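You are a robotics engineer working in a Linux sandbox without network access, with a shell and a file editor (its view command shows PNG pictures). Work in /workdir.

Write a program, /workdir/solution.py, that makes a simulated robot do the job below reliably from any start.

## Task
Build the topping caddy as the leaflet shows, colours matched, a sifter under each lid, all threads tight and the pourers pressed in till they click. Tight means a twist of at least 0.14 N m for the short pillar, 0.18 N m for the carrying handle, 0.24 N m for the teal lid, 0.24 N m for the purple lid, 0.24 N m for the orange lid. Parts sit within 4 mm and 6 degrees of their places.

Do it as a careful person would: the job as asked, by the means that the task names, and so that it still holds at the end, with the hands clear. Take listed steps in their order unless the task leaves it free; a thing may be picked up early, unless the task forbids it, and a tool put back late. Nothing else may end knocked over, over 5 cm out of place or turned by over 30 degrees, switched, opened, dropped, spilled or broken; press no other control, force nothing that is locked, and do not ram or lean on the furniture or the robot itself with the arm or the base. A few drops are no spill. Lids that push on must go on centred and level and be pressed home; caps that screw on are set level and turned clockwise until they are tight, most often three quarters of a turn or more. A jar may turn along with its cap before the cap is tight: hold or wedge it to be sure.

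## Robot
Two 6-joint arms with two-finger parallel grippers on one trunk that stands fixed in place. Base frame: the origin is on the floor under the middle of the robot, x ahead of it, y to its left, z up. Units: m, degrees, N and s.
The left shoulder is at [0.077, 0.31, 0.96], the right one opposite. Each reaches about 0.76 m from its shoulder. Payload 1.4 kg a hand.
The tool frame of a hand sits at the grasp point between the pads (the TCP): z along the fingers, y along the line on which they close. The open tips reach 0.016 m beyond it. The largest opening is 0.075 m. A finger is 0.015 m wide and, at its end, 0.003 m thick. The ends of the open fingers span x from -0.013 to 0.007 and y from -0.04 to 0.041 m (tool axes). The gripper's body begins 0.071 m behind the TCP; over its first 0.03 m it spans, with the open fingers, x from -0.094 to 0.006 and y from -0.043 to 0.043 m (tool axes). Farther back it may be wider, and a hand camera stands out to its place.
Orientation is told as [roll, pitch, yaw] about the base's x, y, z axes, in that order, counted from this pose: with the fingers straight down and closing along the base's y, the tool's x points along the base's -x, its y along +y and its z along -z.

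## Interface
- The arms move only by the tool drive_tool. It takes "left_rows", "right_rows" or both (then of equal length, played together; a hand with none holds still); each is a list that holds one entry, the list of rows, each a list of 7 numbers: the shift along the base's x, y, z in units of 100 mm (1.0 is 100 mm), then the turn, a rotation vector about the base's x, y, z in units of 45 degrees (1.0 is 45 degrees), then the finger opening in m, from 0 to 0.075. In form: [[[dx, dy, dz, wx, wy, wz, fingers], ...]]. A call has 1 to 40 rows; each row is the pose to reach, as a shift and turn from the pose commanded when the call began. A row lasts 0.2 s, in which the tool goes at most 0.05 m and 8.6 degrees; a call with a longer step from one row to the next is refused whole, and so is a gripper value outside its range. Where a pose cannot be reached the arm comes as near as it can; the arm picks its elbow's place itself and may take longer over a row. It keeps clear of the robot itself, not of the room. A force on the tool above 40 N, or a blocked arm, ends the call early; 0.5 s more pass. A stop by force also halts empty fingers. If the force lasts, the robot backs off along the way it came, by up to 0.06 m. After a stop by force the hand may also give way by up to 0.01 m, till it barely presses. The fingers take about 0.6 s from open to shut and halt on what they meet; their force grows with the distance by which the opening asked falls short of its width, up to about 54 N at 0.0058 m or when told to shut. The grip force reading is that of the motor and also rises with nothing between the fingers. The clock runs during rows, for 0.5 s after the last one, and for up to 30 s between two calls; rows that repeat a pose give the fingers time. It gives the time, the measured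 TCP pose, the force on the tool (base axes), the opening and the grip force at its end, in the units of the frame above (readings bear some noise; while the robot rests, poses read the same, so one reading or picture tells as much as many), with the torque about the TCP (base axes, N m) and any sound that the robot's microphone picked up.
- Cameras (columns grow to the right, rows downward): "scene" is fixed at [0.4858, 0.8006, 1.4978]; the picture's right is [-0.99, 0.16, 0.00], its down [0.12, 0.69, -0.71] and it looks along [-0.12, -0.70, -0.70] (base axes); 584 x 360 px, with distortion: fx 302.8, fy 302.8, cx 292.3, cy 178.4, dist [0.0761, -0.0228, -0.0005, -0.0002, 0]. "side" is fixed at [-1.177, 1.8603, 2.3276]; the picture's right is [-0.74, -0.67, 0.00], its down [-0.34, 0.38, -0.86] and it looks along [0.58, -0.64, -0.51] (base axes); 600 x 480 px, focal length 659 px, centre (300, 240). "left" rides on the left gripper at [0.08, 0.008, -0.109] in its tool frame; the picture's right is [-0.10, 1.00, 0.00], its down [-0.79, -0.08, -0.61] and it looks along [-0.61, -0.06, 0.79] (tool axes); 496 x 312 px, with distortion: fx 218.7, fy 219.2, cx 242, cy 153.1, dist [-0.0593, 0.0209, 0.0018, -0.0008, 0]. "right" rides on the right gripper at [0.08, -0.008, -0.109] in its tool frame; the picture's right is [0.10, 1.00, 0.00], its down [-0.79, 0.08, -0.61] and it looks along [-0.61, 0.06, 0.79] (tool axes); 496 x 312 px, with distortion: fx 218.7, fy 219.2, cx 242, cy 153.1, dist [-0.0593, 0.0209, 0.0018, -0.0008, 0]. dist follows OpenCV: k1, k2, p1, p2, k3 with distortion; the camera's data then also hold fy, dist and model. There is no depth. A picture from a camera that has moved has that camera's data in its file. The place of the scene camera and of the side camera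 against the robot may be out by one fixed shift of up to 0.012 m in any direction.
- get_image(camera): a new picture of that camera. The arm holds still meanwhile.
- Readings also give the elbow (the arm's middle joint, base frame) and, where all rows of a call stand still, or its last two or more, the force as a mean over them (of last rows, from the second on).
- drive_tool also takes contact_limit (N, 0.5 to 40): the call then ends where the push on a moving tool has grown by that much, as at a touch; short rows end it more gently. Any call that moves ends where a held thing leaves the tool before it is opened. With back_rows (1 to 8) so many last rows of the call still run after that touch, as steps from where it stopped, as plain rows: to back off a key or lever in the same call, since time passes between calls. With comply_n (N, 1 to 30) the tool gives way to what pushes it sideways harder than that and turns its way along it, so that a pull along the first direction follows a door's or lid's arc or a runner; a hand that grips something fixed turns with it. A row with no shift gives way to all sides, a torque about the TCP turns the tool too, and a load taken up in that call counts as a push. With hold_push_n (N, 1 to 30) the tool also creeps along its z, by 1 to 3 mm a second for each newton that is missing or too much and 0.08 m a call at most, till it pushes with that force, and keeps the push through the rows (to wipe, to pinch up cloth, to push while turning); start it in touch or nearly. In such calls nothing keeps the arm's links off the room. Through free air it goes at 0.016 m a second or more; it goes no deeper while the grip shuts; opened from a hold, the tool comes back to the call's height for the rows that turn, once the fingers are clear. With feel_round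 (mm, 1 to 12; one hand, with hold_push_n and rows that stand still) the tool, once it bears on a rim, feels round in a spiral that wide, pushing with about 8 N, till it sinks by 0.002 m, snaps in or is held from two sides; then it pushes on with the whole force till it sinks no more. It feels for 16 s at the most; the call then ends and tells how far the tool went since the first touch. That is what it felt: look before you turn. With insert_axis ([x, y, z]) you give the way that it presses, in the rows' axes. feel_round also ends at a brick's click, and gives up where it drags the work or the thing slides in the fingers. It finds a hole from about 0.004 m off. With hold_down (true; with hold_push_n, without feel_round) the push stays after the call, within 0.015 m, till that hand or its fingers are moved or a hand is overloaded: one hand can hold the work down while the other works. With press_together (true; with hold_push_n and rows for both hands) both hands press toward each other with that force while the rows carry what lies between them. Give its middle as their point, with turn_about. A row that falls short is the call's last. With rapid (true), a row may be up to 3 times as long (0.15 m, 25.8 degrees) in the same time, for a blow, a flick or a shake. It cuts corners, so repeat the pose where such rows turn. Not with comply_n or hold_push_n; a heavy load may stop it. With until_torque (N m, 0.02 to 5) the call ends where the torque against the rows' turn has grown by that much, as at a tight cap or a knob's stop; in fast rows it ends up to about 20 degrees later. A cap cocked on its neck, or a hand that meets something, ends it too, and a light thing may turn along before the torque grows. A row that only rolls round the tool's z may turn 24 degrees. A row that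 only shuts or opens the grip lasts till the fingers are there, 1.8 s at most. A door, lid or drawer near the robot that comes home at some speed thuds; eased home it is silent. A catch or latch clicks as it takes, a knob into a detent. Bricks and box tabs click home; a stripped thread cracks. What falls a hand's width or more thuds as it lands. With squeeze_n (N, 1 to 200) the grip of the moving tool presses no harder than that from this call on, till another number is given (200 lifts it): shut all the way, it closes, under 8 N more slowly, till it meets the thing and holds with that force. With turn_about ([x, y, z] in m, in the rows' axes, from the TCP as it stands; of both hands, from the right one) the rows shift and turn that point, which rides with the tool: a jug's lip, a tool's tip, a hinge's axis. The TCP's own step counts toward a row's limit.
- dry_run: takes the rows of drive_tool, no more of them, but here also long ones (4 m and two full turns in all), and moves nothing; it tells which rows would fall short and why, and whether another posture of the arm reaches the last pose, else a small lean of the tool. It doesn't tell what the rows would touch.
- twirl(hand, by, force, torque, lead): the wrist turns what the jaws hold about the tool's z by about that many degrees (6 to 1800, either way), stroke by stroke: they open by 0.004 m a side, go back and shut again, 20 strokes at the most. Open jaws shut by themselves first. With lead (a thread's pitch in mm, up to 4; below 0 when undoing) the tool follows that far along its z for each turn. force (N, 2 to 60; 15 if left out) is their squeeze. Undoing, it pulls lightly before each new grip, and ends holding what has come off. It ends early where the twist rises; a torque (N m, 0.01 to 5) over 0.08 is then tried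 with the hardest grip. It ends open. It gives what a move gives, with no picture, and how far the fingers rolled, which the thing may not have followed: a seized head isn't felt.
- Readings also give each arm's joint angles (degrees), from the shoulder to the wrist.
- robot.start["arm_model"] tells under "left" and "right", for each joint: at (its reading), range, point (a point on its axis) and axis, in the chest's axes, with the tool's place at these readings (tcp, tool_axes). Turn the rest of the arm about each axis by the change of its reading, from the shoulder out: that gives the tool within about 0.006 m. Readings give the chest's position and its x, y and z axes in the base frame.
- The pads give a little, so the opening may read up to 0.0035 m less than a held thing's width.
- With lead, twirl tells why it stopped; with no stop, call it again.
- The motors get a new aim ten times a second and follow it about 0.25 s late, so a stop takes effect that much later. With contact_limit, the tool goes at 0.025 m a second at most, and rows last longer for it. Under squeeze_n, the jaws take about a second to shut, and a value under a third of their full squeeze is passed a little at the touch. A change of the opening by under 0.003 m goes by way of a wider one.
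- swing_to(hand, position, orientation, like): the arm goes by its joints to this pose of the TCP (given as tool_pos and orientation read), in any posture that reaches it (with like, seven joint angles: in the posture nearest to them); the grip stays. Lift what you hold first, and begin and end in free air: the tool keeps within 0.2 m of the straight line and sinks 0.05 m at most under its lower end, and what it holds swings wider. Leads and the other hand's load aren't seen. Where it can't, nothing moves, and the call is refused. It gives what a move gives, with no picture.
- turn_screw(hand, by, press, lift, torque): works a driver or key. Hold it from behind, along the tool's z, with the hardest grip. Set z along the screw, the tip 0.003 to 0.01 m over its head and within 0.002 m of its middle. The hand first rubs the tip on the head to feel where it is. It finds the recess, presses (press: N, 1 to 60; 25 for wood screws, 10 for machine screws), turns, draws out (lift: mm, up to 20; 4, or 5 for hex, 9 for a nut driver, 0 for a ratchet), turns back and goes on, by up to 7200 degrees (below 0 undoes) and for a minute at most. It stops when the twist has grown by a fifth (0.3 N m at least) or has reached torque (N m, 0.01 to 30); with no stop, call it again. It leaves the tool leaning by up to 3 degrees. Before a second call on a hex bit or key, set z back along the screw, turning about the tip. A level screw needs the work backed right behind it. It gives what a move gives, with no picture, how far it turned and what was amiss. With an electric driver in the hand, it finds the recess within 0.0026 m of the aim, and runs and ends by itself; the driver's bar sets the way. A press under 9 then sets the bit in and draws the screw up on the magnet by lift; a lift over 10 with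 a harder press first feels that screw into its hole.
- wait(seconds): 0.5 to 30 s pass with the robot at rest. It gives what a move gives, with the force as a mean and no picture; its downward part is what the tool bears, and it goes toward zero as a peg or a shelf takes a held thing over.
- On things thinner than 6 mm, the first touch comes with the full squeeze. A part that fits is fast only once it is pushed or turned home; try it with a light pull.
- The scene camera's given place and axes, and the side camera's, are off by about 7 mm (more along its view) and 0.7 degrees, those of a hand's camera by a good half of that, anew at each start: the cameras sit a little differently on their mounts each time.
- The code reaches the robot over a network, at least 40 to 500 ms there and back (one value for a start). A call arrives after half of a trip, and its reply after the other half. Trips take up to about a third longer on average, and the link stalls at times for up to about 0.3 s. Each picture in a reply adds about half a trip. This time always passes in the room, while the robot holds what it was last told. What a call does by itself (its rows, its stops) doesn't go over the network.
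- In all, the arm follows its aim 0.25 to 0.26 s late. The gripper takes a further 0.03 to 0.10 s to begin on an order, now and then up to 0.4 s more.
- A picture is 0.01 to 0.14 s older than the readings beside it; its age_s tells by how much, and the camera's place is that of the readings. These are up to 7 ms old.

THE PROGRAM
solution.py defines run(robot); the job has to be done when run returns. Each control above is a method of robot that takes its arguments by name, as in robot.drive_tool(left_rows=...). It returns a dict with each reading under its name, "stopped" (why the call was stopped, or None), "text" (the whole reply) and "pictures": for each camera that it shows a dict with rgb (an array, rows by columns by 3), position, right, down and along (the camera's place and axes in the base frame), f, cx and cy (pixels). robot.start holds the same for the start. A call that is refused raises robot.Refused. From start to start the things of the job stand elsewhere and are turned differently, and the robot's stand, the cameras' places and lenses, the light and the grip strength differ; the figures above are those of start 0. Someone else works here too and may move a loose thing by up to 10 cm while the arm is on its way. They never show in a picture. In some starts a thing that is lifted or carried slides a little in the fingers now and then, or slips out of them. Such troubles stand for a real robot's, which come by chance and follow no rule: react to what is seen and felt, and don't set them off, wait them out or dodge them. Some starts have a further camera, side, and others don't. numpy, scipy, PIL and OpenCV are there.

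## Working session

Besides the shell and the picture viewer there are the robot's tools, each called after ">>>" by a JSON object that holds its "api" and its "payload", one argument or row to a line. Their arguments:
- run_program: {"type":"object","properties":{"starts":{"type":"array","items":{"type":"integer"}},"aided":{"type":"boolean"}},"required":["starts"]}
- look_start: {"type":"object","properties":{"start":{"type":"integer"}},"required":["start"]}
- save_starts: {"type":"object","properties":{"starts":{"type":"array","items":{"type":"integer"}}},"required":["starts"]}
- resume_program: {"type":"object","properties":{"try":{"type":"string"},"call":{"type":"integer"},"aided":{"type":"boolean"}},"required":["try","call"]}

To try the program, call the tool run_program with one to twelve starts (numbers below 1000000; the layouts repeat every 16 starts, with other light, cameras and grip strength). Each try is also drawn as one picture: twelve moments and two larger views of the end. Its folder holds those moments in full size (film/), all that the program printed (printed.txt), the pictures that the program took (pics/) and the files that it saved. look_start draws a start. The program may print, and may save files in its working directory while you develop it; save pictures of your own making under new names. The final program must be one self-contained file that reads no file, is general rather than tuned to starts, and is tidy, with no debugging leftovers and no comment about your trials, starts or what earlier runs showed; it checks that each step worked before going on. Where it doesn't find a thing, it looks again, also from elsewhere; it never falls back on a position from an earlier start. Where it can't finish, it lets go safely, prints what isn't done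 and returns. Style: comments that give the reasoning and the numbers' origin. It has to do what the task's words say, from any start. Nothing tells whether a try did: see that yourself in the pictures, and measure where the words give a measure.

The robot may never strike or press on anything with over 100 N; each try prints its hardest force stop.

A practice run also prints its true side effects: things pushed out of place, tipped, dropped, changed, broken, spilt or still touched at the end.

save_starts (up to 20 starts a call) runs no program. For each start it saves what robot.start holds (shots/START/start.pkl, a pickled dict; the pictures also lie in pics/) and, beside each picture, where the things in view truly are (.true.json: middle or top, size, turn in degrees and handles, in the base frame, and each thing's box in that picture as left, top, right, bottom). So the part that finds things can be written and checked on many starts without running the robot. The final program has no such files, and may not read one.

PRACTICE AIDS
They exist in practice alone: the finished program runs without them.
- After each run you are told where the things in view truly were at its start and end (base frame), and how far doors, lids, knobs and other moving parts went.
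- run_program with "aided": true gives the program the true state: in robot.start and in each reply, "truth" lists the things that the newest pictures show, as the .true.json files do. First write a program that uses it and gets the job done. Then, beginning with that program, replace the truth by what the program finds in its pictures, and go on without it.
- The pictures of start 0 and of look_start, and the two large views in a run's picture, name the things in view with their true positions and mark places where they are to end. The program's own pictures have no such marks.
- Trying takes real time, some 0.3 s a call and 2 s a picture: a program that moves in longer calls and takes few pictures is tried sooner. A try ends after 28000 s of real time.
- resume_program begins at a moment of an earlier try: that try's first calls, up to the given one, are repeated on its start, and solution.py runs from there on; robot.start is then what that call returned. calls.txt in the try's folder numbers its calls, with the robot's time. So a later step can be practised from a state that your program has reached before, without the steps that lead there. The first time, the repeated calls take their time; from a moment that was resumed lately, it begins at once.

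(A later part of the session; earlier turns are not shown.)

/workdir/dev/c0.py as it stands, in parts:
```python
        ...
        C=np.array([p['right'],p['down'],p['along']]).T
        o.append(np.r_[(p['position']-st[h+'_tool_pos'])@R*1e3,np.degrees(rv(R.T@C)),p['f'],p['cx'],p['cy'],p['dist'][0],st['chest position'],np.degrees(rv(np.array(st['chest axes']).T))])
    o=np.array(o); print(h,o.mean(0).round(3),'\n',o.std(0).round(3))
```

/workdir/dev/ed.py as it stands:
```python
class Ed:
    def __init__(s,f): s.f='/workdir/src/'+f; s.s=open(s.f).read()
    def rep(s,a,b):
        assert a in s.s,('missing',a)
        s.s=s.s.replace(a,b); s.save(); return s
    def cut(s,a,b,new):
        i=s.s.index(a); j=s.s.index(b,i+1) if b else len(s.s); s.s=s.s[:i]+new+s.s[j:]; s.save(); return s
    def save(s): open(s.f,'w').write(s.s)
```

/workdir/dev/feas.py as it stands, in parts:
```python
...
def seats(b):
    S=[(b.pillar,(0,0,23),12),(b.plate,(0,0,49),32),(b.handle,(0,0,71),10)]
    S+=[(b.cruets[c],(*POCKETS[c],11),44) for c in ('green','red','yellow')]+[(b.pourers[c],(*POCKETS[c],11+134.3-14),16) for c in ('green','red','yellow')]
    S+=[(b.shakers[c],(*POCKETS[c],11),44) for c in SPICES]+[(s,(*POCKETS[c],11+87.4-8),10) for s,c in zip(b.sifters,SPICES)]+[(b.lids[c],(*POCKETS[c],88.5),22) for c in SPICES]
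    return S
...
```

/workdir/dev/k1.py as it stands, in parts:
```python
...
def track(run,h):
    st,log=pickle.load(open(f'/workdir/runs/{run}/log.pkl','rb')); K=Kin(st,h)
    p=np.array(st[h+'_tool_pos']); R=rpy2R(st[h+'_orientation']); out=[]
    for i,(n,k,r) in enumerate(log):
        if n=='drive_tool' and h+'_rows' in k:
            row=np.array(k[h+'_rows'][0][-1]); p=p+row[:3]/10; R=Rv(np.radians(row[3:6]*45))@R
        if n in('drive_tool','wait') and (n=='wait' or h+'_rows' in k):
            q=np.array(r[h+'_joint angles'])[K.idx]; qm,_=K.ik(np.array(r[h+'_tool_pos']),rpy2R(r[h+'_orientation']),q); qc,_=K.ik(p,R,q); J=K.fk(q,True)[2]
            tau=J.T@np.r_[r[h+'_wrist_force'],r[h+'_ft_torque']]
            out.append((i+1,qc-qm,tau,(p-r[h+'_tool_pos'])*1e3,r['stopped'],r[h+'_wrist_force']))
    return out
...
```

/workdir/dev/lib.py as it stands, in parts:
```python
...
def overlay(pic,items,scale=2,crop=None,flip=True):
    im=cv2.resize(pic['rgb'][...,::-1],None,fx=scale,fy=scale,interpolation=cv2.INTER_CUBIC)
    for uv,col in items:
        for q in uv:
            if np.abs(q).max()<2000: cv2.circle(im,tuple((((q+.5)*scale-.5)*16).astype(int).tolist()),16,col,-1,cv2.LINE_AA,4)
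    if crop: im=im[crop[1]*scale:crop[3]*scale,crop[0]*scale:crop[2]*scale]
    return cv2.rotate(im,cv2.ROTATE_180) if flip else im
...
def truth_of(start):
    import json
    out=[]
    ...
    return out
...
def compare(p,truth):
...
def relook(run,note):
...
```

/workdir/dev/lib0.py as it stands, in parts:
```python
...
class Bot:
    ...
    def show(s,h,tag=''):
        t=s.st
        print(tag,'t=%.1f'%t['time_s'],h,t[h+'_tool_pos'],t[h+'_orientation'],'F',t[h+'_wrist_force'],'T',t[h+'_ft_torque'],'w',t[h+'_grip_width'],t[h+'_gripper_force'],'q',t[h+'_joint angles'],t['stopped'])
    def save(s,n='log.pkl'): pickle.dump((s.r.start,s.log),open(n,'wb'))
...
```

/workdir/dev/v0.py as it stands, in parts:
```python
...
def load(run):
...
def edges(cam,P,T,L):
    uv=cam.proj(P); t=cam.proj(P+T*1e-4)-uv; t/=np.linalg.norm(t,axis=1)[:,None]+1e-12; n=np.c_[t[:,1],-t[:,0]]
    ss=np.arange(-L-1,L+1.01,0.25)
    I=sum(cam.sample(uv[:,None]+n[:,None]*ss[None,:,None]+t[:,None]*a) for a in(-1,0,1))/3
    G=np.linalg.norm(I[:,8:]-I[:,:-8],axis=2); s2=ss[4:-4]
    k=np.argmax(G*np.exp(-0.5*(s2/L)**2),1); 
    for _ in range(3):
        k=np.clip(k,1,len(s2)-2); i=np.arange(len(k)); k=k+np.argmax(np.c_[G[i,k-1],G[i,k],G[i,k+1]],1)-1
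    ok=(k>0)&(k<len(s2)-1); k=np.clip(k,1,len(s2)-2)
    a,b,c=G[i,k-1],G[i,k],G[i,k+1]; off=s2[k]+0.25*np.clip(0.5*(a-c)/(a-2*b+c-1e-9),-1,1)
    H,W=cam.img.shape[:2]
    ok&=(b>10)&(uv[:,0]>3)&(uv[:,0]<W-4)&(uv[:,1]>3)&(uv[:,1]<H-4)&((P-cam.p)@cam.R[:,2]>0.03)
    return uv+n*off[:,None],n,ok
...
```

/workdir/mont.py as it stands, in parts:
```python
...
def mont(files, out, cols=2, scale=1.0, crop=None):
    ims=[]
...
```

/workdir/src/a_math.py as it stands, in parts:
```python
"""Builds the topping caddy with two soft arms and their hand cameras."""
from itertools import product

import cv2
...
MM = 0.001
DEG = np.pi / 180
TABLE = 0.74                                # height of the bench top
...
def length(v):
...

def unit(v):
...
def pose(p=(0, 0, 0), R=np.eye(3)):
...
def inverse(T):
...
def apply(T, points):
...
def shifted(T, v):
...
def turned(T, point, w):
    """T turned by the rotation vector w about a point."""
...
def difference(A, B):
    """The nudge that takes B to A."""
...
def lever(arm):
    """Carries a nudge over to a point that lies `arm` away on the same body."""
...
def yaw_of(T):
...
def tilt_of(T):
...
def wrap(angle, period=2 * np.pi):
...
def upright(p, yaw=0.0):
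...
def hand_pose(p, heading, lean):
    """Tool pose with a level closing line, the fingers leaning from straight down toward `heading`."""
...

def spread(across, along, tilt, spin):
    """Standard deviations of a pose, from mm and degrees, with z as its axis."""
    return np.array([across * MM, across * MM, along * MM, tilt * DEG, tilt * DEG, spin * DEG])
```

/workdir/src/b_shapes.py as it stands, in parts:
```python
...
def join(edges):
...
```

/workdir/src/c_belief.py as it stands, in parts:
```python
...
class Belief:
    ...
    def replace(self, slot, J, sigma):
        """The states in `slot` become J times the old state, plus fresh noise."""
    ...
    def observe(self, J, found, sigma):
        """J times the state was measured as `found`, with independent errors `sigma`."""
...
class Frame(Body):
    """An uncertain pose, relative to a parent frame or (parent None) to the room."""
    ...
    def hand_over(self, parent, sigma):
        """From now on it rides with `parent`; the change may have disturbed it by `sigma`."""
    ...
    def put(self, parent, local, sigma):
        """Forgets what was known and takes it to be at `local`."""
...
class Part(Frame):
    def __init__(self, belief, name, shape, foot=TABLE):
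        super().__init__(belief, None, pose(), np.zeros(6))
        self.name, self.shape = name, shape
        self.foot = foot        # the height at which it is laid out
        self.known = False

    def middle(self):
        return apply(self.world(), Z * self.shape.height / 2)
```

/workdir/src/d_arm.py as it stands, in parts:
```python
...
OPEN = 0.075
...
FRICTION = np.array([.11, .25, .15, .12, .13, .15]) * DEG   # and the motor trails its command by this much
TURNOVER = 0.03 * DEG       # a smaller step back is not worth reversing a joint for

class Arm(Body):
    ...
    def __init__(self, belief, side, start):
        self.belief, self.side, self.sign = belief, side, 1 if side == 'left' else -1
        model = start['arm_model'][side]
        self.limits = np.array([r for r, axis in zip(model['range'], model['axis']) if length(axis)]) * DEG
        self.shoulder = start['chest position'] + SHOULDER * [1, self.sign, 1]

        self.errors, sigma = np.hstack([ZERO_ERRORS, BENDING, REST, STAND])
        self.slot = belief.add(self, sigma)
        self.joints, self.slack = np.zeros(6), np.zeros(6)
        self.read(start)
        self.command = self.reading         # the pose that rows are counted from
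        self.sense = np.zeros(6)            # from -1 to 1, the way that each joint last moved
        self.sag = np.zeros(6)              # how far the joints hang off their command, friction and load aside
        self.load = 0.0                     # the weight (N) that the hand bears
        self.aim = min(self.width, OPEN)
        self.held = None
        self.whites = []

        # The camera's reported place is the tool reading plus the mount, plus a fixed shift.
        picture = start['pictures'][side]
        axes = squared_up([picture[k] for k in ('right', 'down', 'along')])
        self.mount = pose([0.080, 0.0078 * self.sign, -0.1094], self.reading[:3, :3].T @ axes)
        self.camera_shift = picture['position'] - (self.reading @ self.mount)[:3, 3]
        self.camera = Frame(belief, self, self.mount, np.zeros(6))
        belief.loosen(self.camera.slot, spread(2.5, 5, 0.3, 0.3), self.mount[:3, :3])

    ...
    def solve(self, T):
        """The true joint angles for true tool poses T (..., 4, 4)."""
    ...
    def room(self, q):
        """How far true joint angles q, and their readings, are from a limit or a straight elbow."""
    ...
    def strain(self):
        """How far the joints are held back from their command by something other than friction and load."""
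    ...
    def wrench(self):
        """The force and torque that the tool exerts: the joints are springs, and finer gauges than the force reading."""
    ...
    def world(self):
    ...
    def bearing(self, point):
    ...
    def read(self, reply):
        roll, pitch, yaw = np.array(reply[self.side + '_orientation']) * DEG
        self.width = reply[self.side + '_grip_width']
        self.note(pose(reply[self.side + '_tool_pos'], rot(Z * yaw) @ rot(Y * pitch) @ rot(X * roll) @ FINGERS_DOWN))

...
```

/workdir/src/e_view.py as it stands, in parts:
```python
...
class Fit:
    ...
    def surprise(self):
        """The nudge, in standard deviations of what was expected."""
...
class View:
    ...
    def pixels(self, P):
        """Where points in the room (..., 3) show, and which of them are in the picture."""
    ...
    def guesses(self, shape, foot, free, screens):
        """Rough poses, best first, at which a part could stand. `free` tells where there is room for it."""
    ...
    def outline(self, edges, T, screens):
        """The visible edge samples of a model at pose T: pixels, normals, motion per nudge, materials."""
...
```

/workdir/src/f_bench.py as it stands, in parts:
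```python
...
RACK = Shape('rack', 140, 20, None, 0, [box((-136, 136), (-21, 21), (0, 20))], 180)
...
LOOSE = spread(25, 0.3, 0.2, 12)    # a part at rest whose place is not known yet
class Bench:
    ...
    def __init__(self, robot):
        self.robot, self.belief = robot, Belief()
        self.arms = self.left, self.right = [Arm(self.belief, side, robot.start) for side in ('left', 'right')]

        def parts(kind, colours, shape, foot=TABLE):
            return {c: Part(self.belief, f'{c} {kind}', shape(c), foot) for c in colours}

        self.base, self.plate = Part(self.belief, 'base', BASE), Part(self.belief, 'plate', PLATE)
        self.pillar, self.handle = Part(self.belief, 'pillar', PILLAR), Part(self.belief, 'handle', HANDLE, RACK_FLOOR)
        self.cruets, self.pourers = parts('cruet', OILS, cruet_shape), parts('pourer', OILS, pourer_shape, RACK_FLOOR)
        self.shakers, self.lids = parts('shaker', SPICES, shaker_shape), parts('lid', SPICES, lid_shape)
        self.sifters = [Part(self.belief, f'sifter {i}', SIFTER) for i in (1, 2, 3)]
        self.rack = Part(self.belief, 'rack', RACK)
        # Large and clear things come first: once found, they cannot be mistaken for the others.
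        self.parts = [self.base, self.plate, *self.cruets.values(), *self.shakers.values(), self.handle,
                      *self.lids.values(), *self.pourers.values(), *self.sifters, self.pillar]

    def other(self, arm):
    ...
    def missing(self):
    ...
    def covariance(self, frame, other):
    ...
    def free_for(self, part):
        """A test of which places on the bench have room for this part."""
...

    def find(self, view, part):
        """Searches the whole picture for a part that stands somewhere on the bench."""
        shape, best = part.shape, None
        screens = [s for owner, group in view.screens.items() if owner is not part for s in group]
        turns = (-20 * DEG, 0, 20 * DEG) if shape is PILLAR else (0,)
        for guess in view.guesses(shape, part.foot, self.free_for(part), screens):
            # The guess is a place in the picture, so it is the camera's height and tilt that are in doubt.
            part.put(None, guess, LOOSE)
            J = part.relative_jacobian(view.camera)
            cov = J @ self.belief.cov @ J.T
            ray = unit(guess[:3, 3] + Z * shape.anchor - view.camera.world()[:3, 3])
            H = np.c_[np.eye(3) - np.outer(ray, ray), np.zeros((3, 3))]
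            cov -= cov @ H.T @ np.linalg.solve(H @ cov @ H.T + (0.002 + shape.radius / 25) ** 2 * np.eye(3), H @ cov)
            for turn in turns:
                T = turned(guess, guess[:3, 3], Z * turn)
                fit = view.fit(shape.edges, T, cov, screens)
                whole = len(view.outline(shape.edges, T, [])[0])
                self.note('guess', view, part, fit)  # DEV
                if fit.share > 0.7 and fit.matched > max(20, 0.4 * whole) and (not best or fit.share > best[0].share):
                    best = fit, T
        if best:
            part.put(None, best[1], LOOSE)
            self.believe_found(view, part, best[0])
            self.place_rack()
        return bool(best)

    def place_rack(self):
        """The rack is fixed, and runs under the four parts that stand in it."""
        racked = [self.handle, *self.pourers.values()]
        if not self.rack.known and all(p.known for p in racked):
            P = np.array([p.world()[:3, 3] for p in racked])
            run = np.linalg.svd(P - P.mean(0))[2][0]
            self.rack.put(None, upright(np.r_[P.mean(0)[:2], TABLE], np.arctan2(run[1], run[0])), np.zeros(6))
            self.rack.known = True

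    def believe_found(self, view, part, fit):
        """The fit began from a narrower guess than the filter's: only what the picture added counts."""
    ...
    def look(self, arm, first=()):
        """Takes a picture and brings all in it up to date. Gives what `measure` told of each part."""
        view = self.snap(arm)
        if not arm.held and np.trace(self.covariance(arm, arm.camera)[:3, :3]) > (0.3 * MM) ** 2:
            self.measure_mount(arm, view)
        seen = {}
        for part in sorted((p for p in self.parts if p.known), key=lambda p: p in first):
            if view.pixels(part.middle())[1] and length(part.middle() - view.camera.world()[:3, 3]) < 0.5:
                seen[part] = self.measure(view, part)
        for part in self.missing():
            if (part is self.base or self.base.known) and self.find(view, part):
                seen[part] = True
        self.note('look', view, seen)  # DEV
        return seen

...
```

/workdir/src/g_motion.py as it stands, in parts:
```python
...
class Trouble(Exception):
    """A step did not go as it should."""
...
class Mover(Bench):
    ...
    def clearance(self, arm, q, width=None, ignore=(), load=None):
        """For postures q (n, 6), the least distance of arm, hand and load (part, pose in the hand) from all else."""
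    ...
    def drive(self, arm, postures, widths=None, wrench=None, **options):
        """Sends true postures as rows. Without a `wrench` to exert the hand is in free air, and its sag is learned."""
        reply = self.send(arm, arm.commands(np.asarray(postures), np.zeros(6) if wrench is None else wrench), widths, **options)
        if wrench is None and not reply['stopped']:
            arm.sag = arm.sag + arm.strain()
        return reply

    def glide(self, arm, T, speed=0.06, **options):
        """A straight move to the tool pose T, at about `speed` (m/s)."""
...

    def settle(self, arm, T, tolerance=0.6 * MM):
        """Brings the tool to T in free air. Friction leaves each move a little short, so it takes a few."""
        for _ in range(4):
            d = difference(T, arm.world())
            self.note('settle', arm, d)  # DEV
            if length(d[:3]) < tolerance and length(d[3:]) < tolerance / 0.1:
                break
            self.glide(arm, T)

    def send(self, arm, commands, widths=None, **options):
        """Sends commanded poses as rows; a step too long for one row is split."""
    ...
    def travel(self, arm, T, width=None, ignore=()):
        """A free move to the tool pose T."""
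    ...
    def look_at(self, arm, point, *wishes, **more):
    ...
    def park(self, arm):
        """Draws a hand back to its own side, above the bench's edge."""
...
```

```bash
cd /workdir/dev; cat > e1.py <<'E'
from ed import Ed
Ed('d_arm.py').rep("TURNOVER = 0.03 * DEG ","TURNOVER = 0.08 * DEG ")
Ed('a_math.py').rep('''def spread(''','''def heading_of(T):
    return np.arctan2(-T[0, 1], T[1, 1])


def spread(''').rep("from itertools import product\n","from collections import namedtuple\nfrom itertools import product\n")
Ed('g_motion.py').rep('''            arm.sag = arm.sag + arm.strain()
''','''            # A move ends half a millimetre off at random, so only part of a small miss is put down to sag.
            miss = arm.strain()
            arm.sag = arm.sag + miss - 0.5 * np.clip(miss, -0.25 * DEG, 0.25 * DEG)
''').rep("tolerance=0.6 * MM","tolerance=1.2 * MM").rep("for _ in range(4):\n            d = difference(T, arm.world())","for _ in range(3):\n            d = difference(T, arm.world())")
Ed('c_belief.py').rep('''        self.known = False
''','''        self.known = False
        self.sightings = self.misses = 0
''')
f=Ed('f_bench.py')
f.cut('    def find(self','    def place_rack','''    def find(self, view, part):
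        """Searches the whole picture for a part that stands somewhere on the bench."""
        shape, best = part.shape, None
        screens = [s for owner, group in view.screens.items() if owner is not part for s in group]
        turns = (-20 * DEG, 0, 20 * DEG) if shape is PILLAR else (0,)
        for guess in view.guesses(shape, part.foot, self.free_for(part), screens):
            # The guess is a place in the picture, so it is the camera's height and tilt that are in doubt.
            self.trial.put(None, guess, LOOSE)
            cov = self.covariance(self.trial, view.camera)
            ray = unit(guess[:3, 3] + Z * shape.anchor - view.camera.world()[:3, 3])
            H = np.c_[np.eye(3) - np.outer(ray, ray), np.zeros((3, 3))]
            cov -= cov @ H.T @ np.linalg.solve(H @ cov @ H.T + (0.002 + shape.radius / 25) ** 2 * np.eye(3), H @ cov)
            for turn in turns:
                T = turned(guess, guess[:3, 3], Z * turn)
                fit = view.fit(shape.edges, T, cov, screens)
                whole = len(view.outline(shape.edges, T, [])[0])
                self.note('guess', view, part, fit, T)  # DEV
                if (fit.share > (0.88 if shape is SIFTER else 0.7) and fit.matched > max(20, 0 if shape is SIFTER else 0.4 * whole)
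                        and (not best or fit.share > best[0].share)):
                    best = fit, T
        if best:
            part.put(None, best[1], LOOSE)
            part.sightings, part.misses = 1, 0
            self.believe_found(view, part, best[0])
        return bool(best)

''')
f.rep("if not self.rack.known and all(p.known for p in racked):","if not self.rack.known and all(p.known and p.sightings > 1 for p in racked):")
f.rep("        self.rack = Part(self.belief, 'rack', RACK)\n","        self.rack = Part(self.belief, 'rack', RACK)\n        self.trial = Frame(self.belief, None, pose(), np.zeros(6))\n")
f.cut('''        for part in self.missing():
            if (part is self.base''','''        self.note('look\'''','''        for part, verdict in seen.items():
            if verdict is not None:
                part.sightings, part.misses = part.sightings + verdict, 0 if verdict else part.misses + 1
            if part.parent is None and part.misses > min(part.sightings - 1, 2):
                part.known = False      # it was moved, or something else was taken for it
        for part in self.missing():
            if (part is self.base or self.base.known) and self.find(view, part):
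                seen[part] = True
        self.place_rack()
''')
E
python3 e1.py
cat > ../src/h_skills.py <<'E'


# -------------------------------------------------------------------- skills

# A part is pinched `height` above its foot, with the point of the pads that lies `depth` beyond the TCP.
Grip = namedtuple('Grip', 'height depth width')
GRIPS = {kind: [Grip(*np.array(g) * MM) for g in grips] for kind, grips in {
    'pillar': [(15, 6, 22.2)], 'plate': [(17, 8, 30)], 'handle': [(117, 2, 31.4)],
    'cruet': [(82, 0, 46), (127, 6, 23.2)], 'pourer': [(24, 8, 25.2)], 'shaker': [(68, 0, 46)],
    'sifter': [(17.5, 9, 42)], 'lid': [(14, 6, 51.6)]}.items()}
WEIGHTS = {'pillar': 0.5, 'plate': 1.5, 'handle': 0.4, 'cruet': 1, 'pourer': 0.1, 'shaker': 0.7, 'sifter': 0.1, 'lid': 0.1}
LEANS, TURNS = np.arange(0, 86, 7.5) * DEG, np.arange(-120, 121, 7.5) * DEG
STANDOFF = 45 * MM      # from here the hand's camera sees a part just beyond the fingertips
PLAY = 14 * MM          # the fingers open this much wider than a part
# Where on the bench the cameras look for parts.
STATIONS = {'left': [(0.50, 0.06), (0.41, 0.22), (0.42, 0.43), (0.60, 0.36)],
            'right': [(0.50, 0.06), (0.42, -0.10), (0.40, -0.30), (0.55, -0.24), (0.68, -0.11), (0.68, -0.29)]}

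Hold = namedtuple('Hold', 'arm grip lean heading')


def hold_pose(hold, foot, turn=0.0):
    """The tool pose in which a hand holds an upright part whose foot is at that point."""
    T = hand_pose(foot + Z * hold.grip.height, hold.heading + turn, hold.lean)
    return shifted(T, -hold.grip.depth * T[:3, 2])


def backed_off(T, way=STANDOFF):
    """T drawn back halfway between straight up and along the fingers."""
    return shifted(T, way * unit(Z - T[:3, 2]))


class Worker(Mover):
    """Picks parts up and brings them to their seats."""

    def survey(self):
        """Looks over the bench until each part has been seen from two places."""
        for turn, elevation in ((0, 55), (30, 48), (-30, 60), (50, 40), (-50, 40)):
            for arm in self.arms:
                for x, y in STATIONS[arm.side]:
                    if all(p.known and p.sightings > 1 for p in self.parts):
                        break
                    try:
                        self.look_at(arm, (x, y, TABLE + 0.03), 0.28, turn * DEG, elevation * DEG)
                    except Trouble:
                        continue
                self.park(arm)
            if all(p.known and p.sightings > 1 for p in self.parts):
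                return
        raise Trouble('not found: ' + ', '.join(p.name for p in self.missing()))

    def comfort(self, arm, paths, width, ignore):
        """For paths (n, steps, 4, 4): 1 where all along there is room to spare, down to 0 where there is none."""
        q = arm.solve(paths)
        score = np.minimum(arm.room(q).min(1) / (10 * DEG), 1)
        for step in range(paths.shape[1]):
            ok = score > 0
            if ok.any():
                score[ok] = np.minimum(score[ok], self.clearance(arm, q[ok, step], width, ignore) / (12 * MM))
        return score

    def holds_at(self, arm, grip, foot, rise, ignore, headings=None):
        """All holds (lean, heading) on a part at `foot` that is to rise or sink by `rise`, and their comfort."""
        headings = arm.bearing(foot) + TURNS if headings is None else headings
        holds = [[Hold(arm, grip, lean, heading) for heading in headings] for lean in LEANS]
        T = [hold_pose(hold, foot) for row in holds for hold in row]
        paths = np.array([[S, shifted(S, Z * rise), backed_off(S, STANDOFF / 2), backed_off(S)] for S in T])
        score = self.comfort(arm, paths, min(grip.width + PLAY, OPEN), [self.other(arm), *ignore])
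        return holds, score.reshape(len(LEANS), -1) - 0.1 * (wrap(headings - arm.bearing(foot)) / (60 * DEG)) ** 2 * (score > 0).reshape(len(LEANS), -1) * 0.3

    def fingers(self, arm, width, **options):
        """Opens or shuts the fingers without moving the arm."""
        return self.send(arm, [arm.command], width, **options)

    def grasp(self, hold, part):
        """Shuts the hand on a part, which the pads centre and square up between them."""
        arm, grip = hold.arm, hold.grip
        self.fingers(arm, 0.0)
        if not -5 * MM < arm.width - grip.width < 2 * MM:
            raise Trouble(f'the fingers closed to {arm.width / MM:.0f} mm on the {part.name}')

    def take_over(self, hold, part):
        arm, grip = hold.arm, hold.grip
        part.hand_over(arm, np.r_[0.5 * MM, 3 * MM, 0.5 * MM, 2 * DEG, 0.7 * DEG, 2 * DEG])
        axis = part.local[:3, 2]
        J = np.zeros((2, len(self.belief.cov)))
        J[:, part.slot] = lever(axis * grip.height)[1], lever(axis)[1] - np.eye(6)[1]
        self.belief.observe(J, -np.array([apply(part.local, Z * grip.height)[1], axis[1]]), [0.25 * MM, 0.3 * DEG])
        arm.held = part

    def pick(self, hold, part, rise):
        arm = hold.arm
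        self.travel(arm, backed_off(hold_pose(hold, part.world()[:3, 3])), min(hold.grip.width + PLAY, OPEN))
        if not self.look(arm, [part]).get(part):
            raise Trouble(f'the {part.name} is not where it was')
        T = hold_pose(hold, part.world()[:3, 3])
        self.glide(arm, backed_off(T, 25 * MM))
        self.glide(arm, T, 0.04)
        self.settle(arm, T, 1.6 * MM)
        self.grasp(hold, part)
        self.take_over(hold, part)
        arm.load = WEIGHTS[part.shape.kind]
        self.glide(arm, shifted(arm.world(), Z * rise), 0.04)
        self.look(arm, [part])

    def tool_for(self, part, seat, heading):
        """The tool pose that puts the held part at `seat`, turned about its axis to suit the hand's heading."""
        T = seat @ inverse(part.local)
        turn = wrap(heading - heading_of(T))
        if part is self.plate:
            turn -= wrap(turn, np.pi)
        return turned(T, seat[:3, 3], seat[:3, 2] * turn)
E
cat > dv.py <<'E'
# helpers for experiments
import os,glob
U=np.repeat([MM,DEG],3)
def ckpt(b,name):
    r=b.robot; n=b.__dict__.pop('note',None); b.robot=None
    t=[x[2]['time_s'] for x in r.log if 'time_s' in x[2]]
    pickle.dump(b,open(f'ck_{name}.pkl','wb')); b.robot=r
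    if n: b.note=n
    print(f'## checkpoint {name} call {len(r.log)} t={t[-1] if t else 0}')
def restore(r,run,name,cls):
    b=pickle.load(open(glob.glob(f'/workdir/runs/{run}*/ck_{name}.pkl')[0],'rb')); b.robot=r; b.__class__=cls
    for a in b.arms: a.read(r.start)
    return b
def tru(b,p,label=''):
    c=compare(p,getattr(b.robot,'latest',[]))
    print(' ',label,p.name,*(('belief-truth',c[0].round(1),'truth',c[1]['centre'],c[1]['yaw'],c[1]['tilt'],'belief yaw %.0f tilt %.1f'%(yaw_of(p.world())/DEG,tilt_of(p.world())/DEG)) if c else ['no truth']))
def st(b,arm,label=''):
    r=[x[2] for x in b.robot.log if 'time_s' in x[2]][-1]
    extra=[l for l in r['text'].split('\n') if l.split(':')[0].split('_')[0] not in('left','right','time','chest position','chest axes') and 'joints allow' not in l]
    print(' ',label,'z %.1f head %.1f'%((arm.world()[2,3]-TABLE)/MM,heading_of(arm.world())/DEG),'w',arm.wrench().round(2),'F',r[arm.side+'_wrist_force'],r[arm.side+'_ft_torque'],'grip',r[arm.side+'_grip_width'],r[arm.side+'_gripper_force'],r['stopped'] or '',extra or '')
def verbose(b,parts):
    def note(what,*a):
        if what=='measure' and a[1] in parts and a[2].shown: f=a[2]; print('    see',a[0].camera.parent.side,a[1].name,'%d/%d'%(f.matched,f.shown),'s %.1f'%f.surprise(),(f.nudge/U).round(1))
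    b.note=note
def best_hold(b,arm,grip,a,c,rise,ign_a,ign_c,headings=None):
    H1,S1=b.holds_at(arm,grip,a,.025,ign_a,headings); H2,S2=b.holds_at(arm,grip,c,rise,ign_c)
    s=np.minimum(S1.max(1),S2.max(1))-.1*((LEANS-30*DEG)/(50*DEG))**2; i=s.argmax()
    return s[i],H1[i][S1[i].argmax()],H2[i],S2[i]
E
cat >> lib.py <<'E'
exec(compile(open('/workdir/dev/dv.py').read(),'dv.py','exec'))
E
cat > x3.py <<'E'
def experiment(r):
    b=Worker(r)
    for arm in b.arms: b.park(arm)
    b.survey(); ckpt(b,'survey')
    for p in b.parts:
        c=compare(p,truth_of(0)); print(p.name,p.sightings,c[0].round(1) if c else '',end='; ')
    print()
    arm,part=b.right,b.pillar; grip=GRIPS['pillar'][0]; verbose(b,[part,b.base])
    b.look_at(arm,part.middle(),.18,0,40*DEG,ignore=[part])
    seat=lambda dz:b.base.world()@pose(Z*(23+dz)*MM)
    hs=yaw_of(part.world())+np.arange(6)*60*DEG
    s,h,H,S=best_hold(b,arm,grip,part.world()[:3,3],seat(0)[:3,3],.02,[part],[part,b.base],hs)
    print(s,h.lean/DEG,h.heading/DEG,S.round(1))
    b.pick(h,part,.03); st(b,arm,'lifted'); tru(b,part); print('sag',arm.sag/DEG)
    h2=H[np.flatnonzero(S>.6)[-1]]
    b.travel(arm,b.tool_for(part,seat(30),h2.heading)); b.look(arm,[part]); tru(b,part)
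    b.look_at(b.left,seat(20)[:3,3],.2,-30*DEG,30*DEG,ignore=[part,b.base]); tru(b,part); tru(b,b.base)
    b.glide(arm,b.tool_for(part,seat(15),h2.heading)); b.look(arm,[part]); b.look(b.left,[part]); tru(b,part)
    b.settle(arm,b.tool_for(part,seat(14),h2.heading),.8*MM); ckpt(b,'hover')
    print((difference(part.world(),seat(0))/U))
    for dz in (9,5,1,-4):
        b.glide(arm,b.tool_for(part,seat(dz),h2.heading),.02,wrench=np.zeros(6)); st(b,arm,f'dz{dz}'); tru(b,part); print('   ',(difference(part.world(),seat(0))/U).round(1))
    b.look(b.left,[part]); ckpt(b,'down')
    for k in range(1,7):
        T=b.tool_for(part,seat((part.world()[2,3]-seat(0)[2,3])/MM),h2.heading-k*15*DEG)
        b.glide(arm,T,.04,wrench=np.r_[0,0,-2,0,0,0]); st(b,arm,f'turn{k}'); tru(b,part); tru(b,b.base)
    b.look(b.left,[part])
    b.fingers(arm,.034); st(b,arm,'open'); tru(b,part)
E
python3 mk.py x3.py
```

```text
(no output)
```

>>> {"api": "run_program", "payload": {
  "starts": [0],
  "aided": true
}}

```text
start 0: the program ran to its end; ended at 98 s after 45 calls; force stops 0; side effects: cd post is still touched; picture: runs/009_start0/film.png
truly, at the start (base frame, m): caddy base middle [0.478, 0.062, 0.757], turned -89.0 degrees; guard plate middle [0.588, 0.402, 0.751], turned -92.0 degrees; green cruet middle [0.737, -0.113, 0.807], turned -141.0 degrees; red cruet middle [0.732, -0.255, 0.807], turned -139.0 degrees; yellow cruet middle [0.621, -0.153, 0.807], turned -144.0 degrees; teal shaker middle [0.45, 0.37, 0.784], turned -65.0 degrees; sifter insert middle [0.342, 0.268, 0.749], turned -85.0 degrees; purple shaker middle [0.449, 0.497, 0.784], turned -83.0 degrees; sifter insert middle [0.349, 0.351, 0.749], turned -70.0 degrees; orange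 shaker middle [0.423, 0.251, 0.784], turned -62.0 degrees; sifter insert middle [0.371, 0.483, 0.749], turned -46.0 degrees; short pillar middle [0.449, -0.102, 0.768], turned -113.0 degrees; carrying handle middle [0.535, -0.32, 0.813], turned -90.0 degrees; green pourer middle [0.535, -0.26, 0.776], turned -90.0 degrees; red pourer middle [0.535, -0.14, 0.776], turned -90.0 degrees; yellow pourer middle [0.535, -0.2, 0.776], turned -90.0 degrees
truly, at the end (base frame, m): caddy base middle [0.478, 0.062, 0.757], turned -89.0 degrees; guard plate middle [0.588, 0.402, 0.751], turned -92.0 degrees; green cruet middle [0.737, -0.113, 0.807], turned -141.0 degrees; red cruet middle [0.732, -0.255, 0.807], turned -139.0 degrees; yellow cruet middle [0.621, -0.153, 0.807], turned -144.0 degrees; teal shaker middle [0.45, 0.37, 0.784], turned -65.0 degrees; sifter insert middle [0.342, 0.268, 0.749], turned -85.0 degrees; purple shaker middle [0.449, 0.497, 0.784], turned -83.0 degrees; sifter insert middle [0.349, 0.351, 0.749], turned -70.0 degrees; orange shaker middle [0.423, 0.251, 0.784], turned -62.0 degrees; sifter insert middle [0.371, 0.483, 0.749], turned -46.0 degrees; short pillar middle [0.449, -0.102, 0.769], turned -113.0 degrees; carrying handle middle [0.535, -0.32, 0.813], turned -90.0 degrees; green pourer middle [0.535, -0.26, 0.776], turned -90.0 degrees; red pourer middle [0.535, -0.14, 0.776], turned -90.0 degrees; yellow pourer middle [0.535, -0.2, 0.776], turned -90.0 degrees
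## checkpoint survey call 36 t=81.2
base 8 [-3.5 -2.8 -0. ]; plate 7 [ 0.3 -4.1  0.2]; yellow cruet 4 [-5.3 -4.3  0.2]; red cruet 3 [-5.4 -5.1  0.5]; green cruet 4 [-3.5 -5.   0.6]; orange shaker 6 [-2.2 -2.3 -0.2]; purple shaker 4 [ 0.1 -2.4 -0.3]; teal shaker 5 [-0.7 -2.4  0.4]; handle 3 [-6.9 -2.7 -0. ]; orange lid 3 ; purple lid 2 ; teal lid 2 ; yellow pourer 5 [-4.8 -3.1  0.4]; red pourer 5 [-4.6 -3.2  0.1]; green pourer 5 [-5.8 -2.8  0. ]; sifter 1 2 [-1.6 -1.7 -0. ]; sifter 2 2 [-1.3 -1.8  0.1]; sifter 3 2 [ 0.3 -2.  -0. ]; pillar 4 [-4.3 -2.6  0.2]; 
    see right base 281/299 s 0.9 [ 0.3  0.6 -0.2  0.1  0.   0. ]
    see right pillar 61/72 s 1.3 [ 0.   0.1 -0.2  0.  -0.   1.3]
0.22189617620581467 22.5 34.34200071432591 [-1.5 -1.3 -1.  -1.  -1.  -1.  -1.  -1.  -1.  -1.   0.2  0.9  1.   1.   1.   1.   1.   1.   1.   1.   1.   0.6 -0.5 -1.  -1.  -1.  -1.  -1.  -1.  -1.  -1.2 -1.4 -1.7]
    see right base 238/259 s 0.7 [-0.  -0.4 -0.  -0.   0.  -0. ]
    see right pillar 66/83 s 1.2 [ 0.3 -0.1 -0.2  0.  -0.   0.7]
Traceback (most recent call last):
  File "solution.py", line 6, in run
    try: lib.experiment(r)
         ~~~~~~~~~~~~~~^^^
  File "x3.py", line 14, in experiment
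    import json
  File "/workdir/src/h_skills.py", line 100, in pick
    self.grasp(hold, part)
    ~~~~~~~~~~^^^^^^^^^^^^
  File "/workdir/src/h_skills.py", line 80, in grasp
    raise Trouble(f'the fingers closed to {arm.width / MM:.0f} mm on the {part.name}')
lib.Trouble: the fingers closed to 25 mm on the pillar
```

```bash
cd /workdir/dev; cat > an3.py <<'E'
from lib import *
ims=[]
def note(b,what,view,*a):
    if what=='look' and b.pillar in a[0]:
        p=b.pillar; scr=[s for o,g in view.screens.items() if o is not p for s in g]; out=[]
        cov=np.diag(spread(1,.5,.3,2)**2)
        for y in range(-113,-53,10):
            T=upright(p.world()[:3,3],y*DEG); f=view.fit(p.shape.edges,T,cov,scr); out.append('%d/%d'%(f.matched,f.shown))
        print(b.i,'far %.2f'%length(p.middle()-view.camera.world()[:3,3]),'yaw %.0f'%(yaw_of(p.world())/DEG),*out)
        u,v=view.pixels(p.middle())[0].astype(int)
        if u>40 and v>45:
            ims.append(overlay(b.pic,[],5,(u-40,v-45,u+40,v+45)))
relook('009_start0',note); mont(ims[-4:],'/workdir/v/a.png',4)
E
rm -f ../v/*.png; python3 an3.py
```

```text
5 far 0.46 yaw -89 31/40 35/41 35/41 32/40 32/40 27/40
14 far 0.29 yaw -87 36/44 36/45 41/45 38/44 37/44 38/45
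16 far 0.36 yaw -87 33/44 36/44 37/44 36/44 37/44 36/44
25 far 0.29 yaw -87 32/51 33/50 32/51 38/51 36/51 32/51
37 far 0.19 yaw -86 57/73 55/73 57/71 64/71 63/71 57/71
39 far 0.16 yaw -85 55/83 64/82 62/83 66/83 67/82 55/83
```

View /workdir/v/a.png

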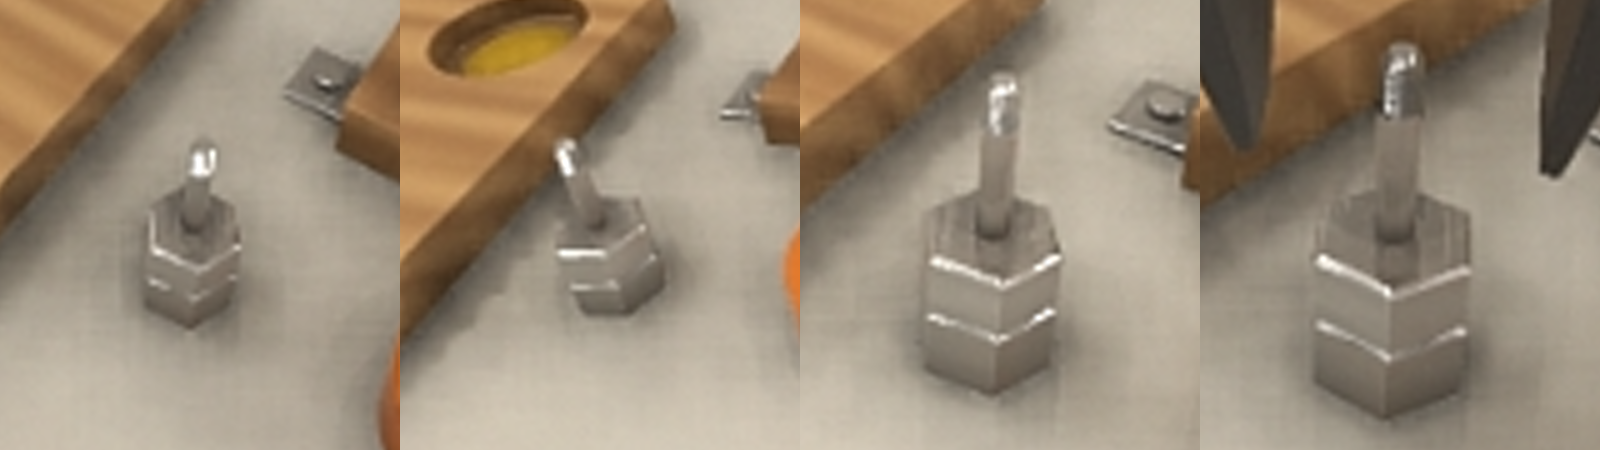

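```bash
cd /workdir/dev; sed -i "s/'pillar': \[(15, 6, 22.2)\]/'pillar': [(15, 6, 25)]/" ../src/h_skills.py
python3 - <<'E'
s=open('x3.py').read()
i=s.index("    b=Worker(r)"); j=s.index("    arm,part=b.right")
s=s[:i]+"    b=restore(r,'009_start0','survey',Worker)\n"+s[j:]
s=s.replace("[part,b.base],hs)","[part,b.base])")
open('x3.py','w').write(s)
E
```

```text
(no output)
```

>>> {"api": "resume_program", "payload": {
  "try": "009_start0",
  "call": 36,
  "aided": true
}}

```text
start 0: the program ran to its end; ended at 133 s after 32 calls; force stops 0; side effects: none; picture: runs/010_start0/film.png
truly, at the start (base frame, m): caddy base middle [0.478, 0.062, 0.757], turned -89.0 degrees; guard plate middle [0.588, 0.402, 0.751], turned -92.0 degrees; green cruet middle [0.737, -0.113, 0.807], turned -141.0 degrees; red cruet middle [0.732, -0.255, 0.807], turned -139.0 degrees; yellow cruet middle [0.621, -0.153, 0.807], turned -144.0 degrees; teal shaker middle [0.45, 0.37, 0.784], turned -65.0 degrees; sifter insert middle [0.342, 0.268, 0.749], turned -85.0 degrees; purple shaker middle [0.449, 0.497, 0.784], turned -83.0 degrees; sifter insert middle [0.349, 0.351, 0.749], turned -70.0 degrees; orange shaker middle [0.423, 0.251, 0.784], turned -62.0 degrees; sifter insert middle [0.371, 0.483, 0.749], turned -46.0 degrees; short pillar middle [0.449, -0.102, 0.768], turned -113.0 degrees; carrying handle middle [0.535, -0.32, 0.813], turned -90.0 degrees; green pourer middle [0.535, -0.26, 0.776], turned -90.0 degrees; red pourer middle [0.535, -0.14, 0.776], turned -90.0 degrees; yellow pourer middle [0.535, -0.2, 0.776], turned -90.0 degrees
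truly, at the end (base frame, m): caddy base middle [0.477, 0.062, 0.757], turned -89.0 degrees; guard plate middle [0.588, 0.402, 0.751], turned -92.0 degrees; green cruet middle [0.737, -0.113, 0.807], turned -141.0 degrees; red cruet middle [0.732, -0.255, 0.807], turned -139.0 degrees; yellow cruet middle [0.621, -0.153, 0.807], turned -144.0 degrees; teal shaker middle [0.45, 0.37, 0.784], turned -65.0 degrees; sifter insert middle [0.342, 0.268, 0.749], turned -85.0 degrees; purple shaker middle [0.449, 0.497, 0.784], turned -83.0 degrees; sifter insert middle [0.349, 0.351, 0.749], turned -70.0 degrees; orange shaker middle [0.423, 0.251, 0.784], turned -62.0 degrees; sifter insert middle [0.371, 0.483, 0.749], turned -46.0 degrees; short pillar middle [0.477, 0.062, 0.796], turned -131.0 degrees; carrying handle middle [0.535, -0.32, 0.813], turned -90.0 degrees; green pourer middle [0.535, -0.26, 0.776], turned -90.0 degrees; red pourer middle [0.535, -0.14, 0.776], turned -90.0 degrees; yellow pourer middle [0.535, -0.2, 0.776], turned -90.0 degrees
.01, -0.11, -0.04] grip 0.0248 54.2  
   pillar belief-truth [-2.6 -1.7 -1.8] truth [0.478, 0.062, 0.797] -59.0 0 belief yaw -33 tilt 0.5
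    [ 0.9  2.3  3.6  0.3 -0.5 56.9]
    see left base 215/259 s 1.2 [ 0.1 -0.4  0.1  0.  -0.   0. ]
## checkpoint down call 24 t=119.0
  turn1 z 48.2 head 63.4 w [ 9.22  6.75 -0.42 -1.9   2.22  0.5 ] F [-1.4, -1.4, -0.1] [0.18, -0.07, 0.02] grip 0.0221 54.2  
   pillar belief-truth [-0.6 -1.  -1.7] truth [0.477, 0.062, 0.797] -57.0 0 belief yaw -48 tilt 1.0
   base belief-truth [-2.4 -3.9  0.2] truth [0.477, 0.062, 0.757] -89.0 0 belief yaw -90 tilt 0.0
  turn2 z 48.4 head 48.5 w [ 8.58  6.69 -0.61 -1.8   2.13  0.28] F [1.7, 0.7, 1.4] [0.01, 0.0, 0.04] grip 0.0221 54.0  
   pillar belief-truth [-0.4 -1.4 -1.5] truth [0.477, 0.062, 0.797] -72.0 0 belief yaw -63 tilt 0.9
   base belief-truth [-2.4 -3.9  0.2] truth [0.477, 0.062, 0.757] -89.0 0 belief yaw -90 tilt 0.0
  turn3 z 48.7 head 33.5 w [-5.85 -4.85 -2.05  1.06 -1.27 -0.11] F [0.7, -0.3, 1.4] [0.07, -0.11, 0.03] grip 0.0221 54.1  
   pillar belief-truth [ 0.3 -1.6 -1.3] truth [0.477, 0.062, 0.797] -87.0 0 belief yaw -78 tilt 0.7
   base belief-truth [-2.4 -3.9  0.2] truth [0.477, 0.062, 0.757] -89.0 0 belief yaw -90 tilt 0.0
  turn4 z 48.5 head 18.5 w [-6.75 -5.9  -2.06  1.31 -1.48 -0.02] F [-1.4, -2.7, 0.1] [0.25, -0.16, 0.03] grip 0.0221 54.1  
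   pillar belief-truth [-0.5 -2.  -0.4] truth [0.478, 0.062, 0.796] -102.0 0 belief yaw -93 tilt 0.7
   base belief-truth [-2.4 -3.9  0.2] truth [0.477, 0.062, 0.757] -89.0 0 belief yaw -90 tilt 0.0
  turn5 z 48.7 head 3.6 w [-1.15 -0.59 -1.56  0.09 -0.09 -0.08] F [-0.6, 0.1, 1.8] [-0.03, -0.16, 0.06] grip 0.0221 54.4  
   pillar belief-truth [ 0.1 -2.7 -0.3] truth [0.478, 0.062, 0.796] -116.0 0 belief yaw -108 tilt 0.8
   base belief-truth [-2.4 -3.9  0.2] truth [0.477, 0.062, 0.757] -89.0 0 belief yaw -90 tilt 0.0
  turn6 z 35.4 head -11.4 w [-13.   -12.2   -0.7    2.87  -3.18   0.44] F [4.0, 2.3, 1.5] [-0.27, 0.29, 0.01] grip 0.0221 54.3  
   pillar belief-truth [ -6.9  -9.5 -13.6] truth [0.477, 0.062, 0.796] -131.0 0 belief yaw -123 tilt 2.2
   base belief-truth [-2.4 -3.9  0.2] truth [0.477, 0.062, 0.757] -89.0 0 belief yaw -90 tilt 0.0
    see left base 207/254 s 1.6 [-0.1  0.3  0.2  0.   0.1  0.1]
  open z 43.6 head -11.8 w [19.6  18.67  2.12 -4.28  4.96 -0.76] F [2.5, 0.8, -0.1] [0.0, -0.02, 0.01] grip 0.0343 0.0  
   pillar belief-truth [-2.6 -4.9 -5.4] truth [0.477, 0.062, 0.796] -131.0 0 belief yaw -123 tilt 0.4
```

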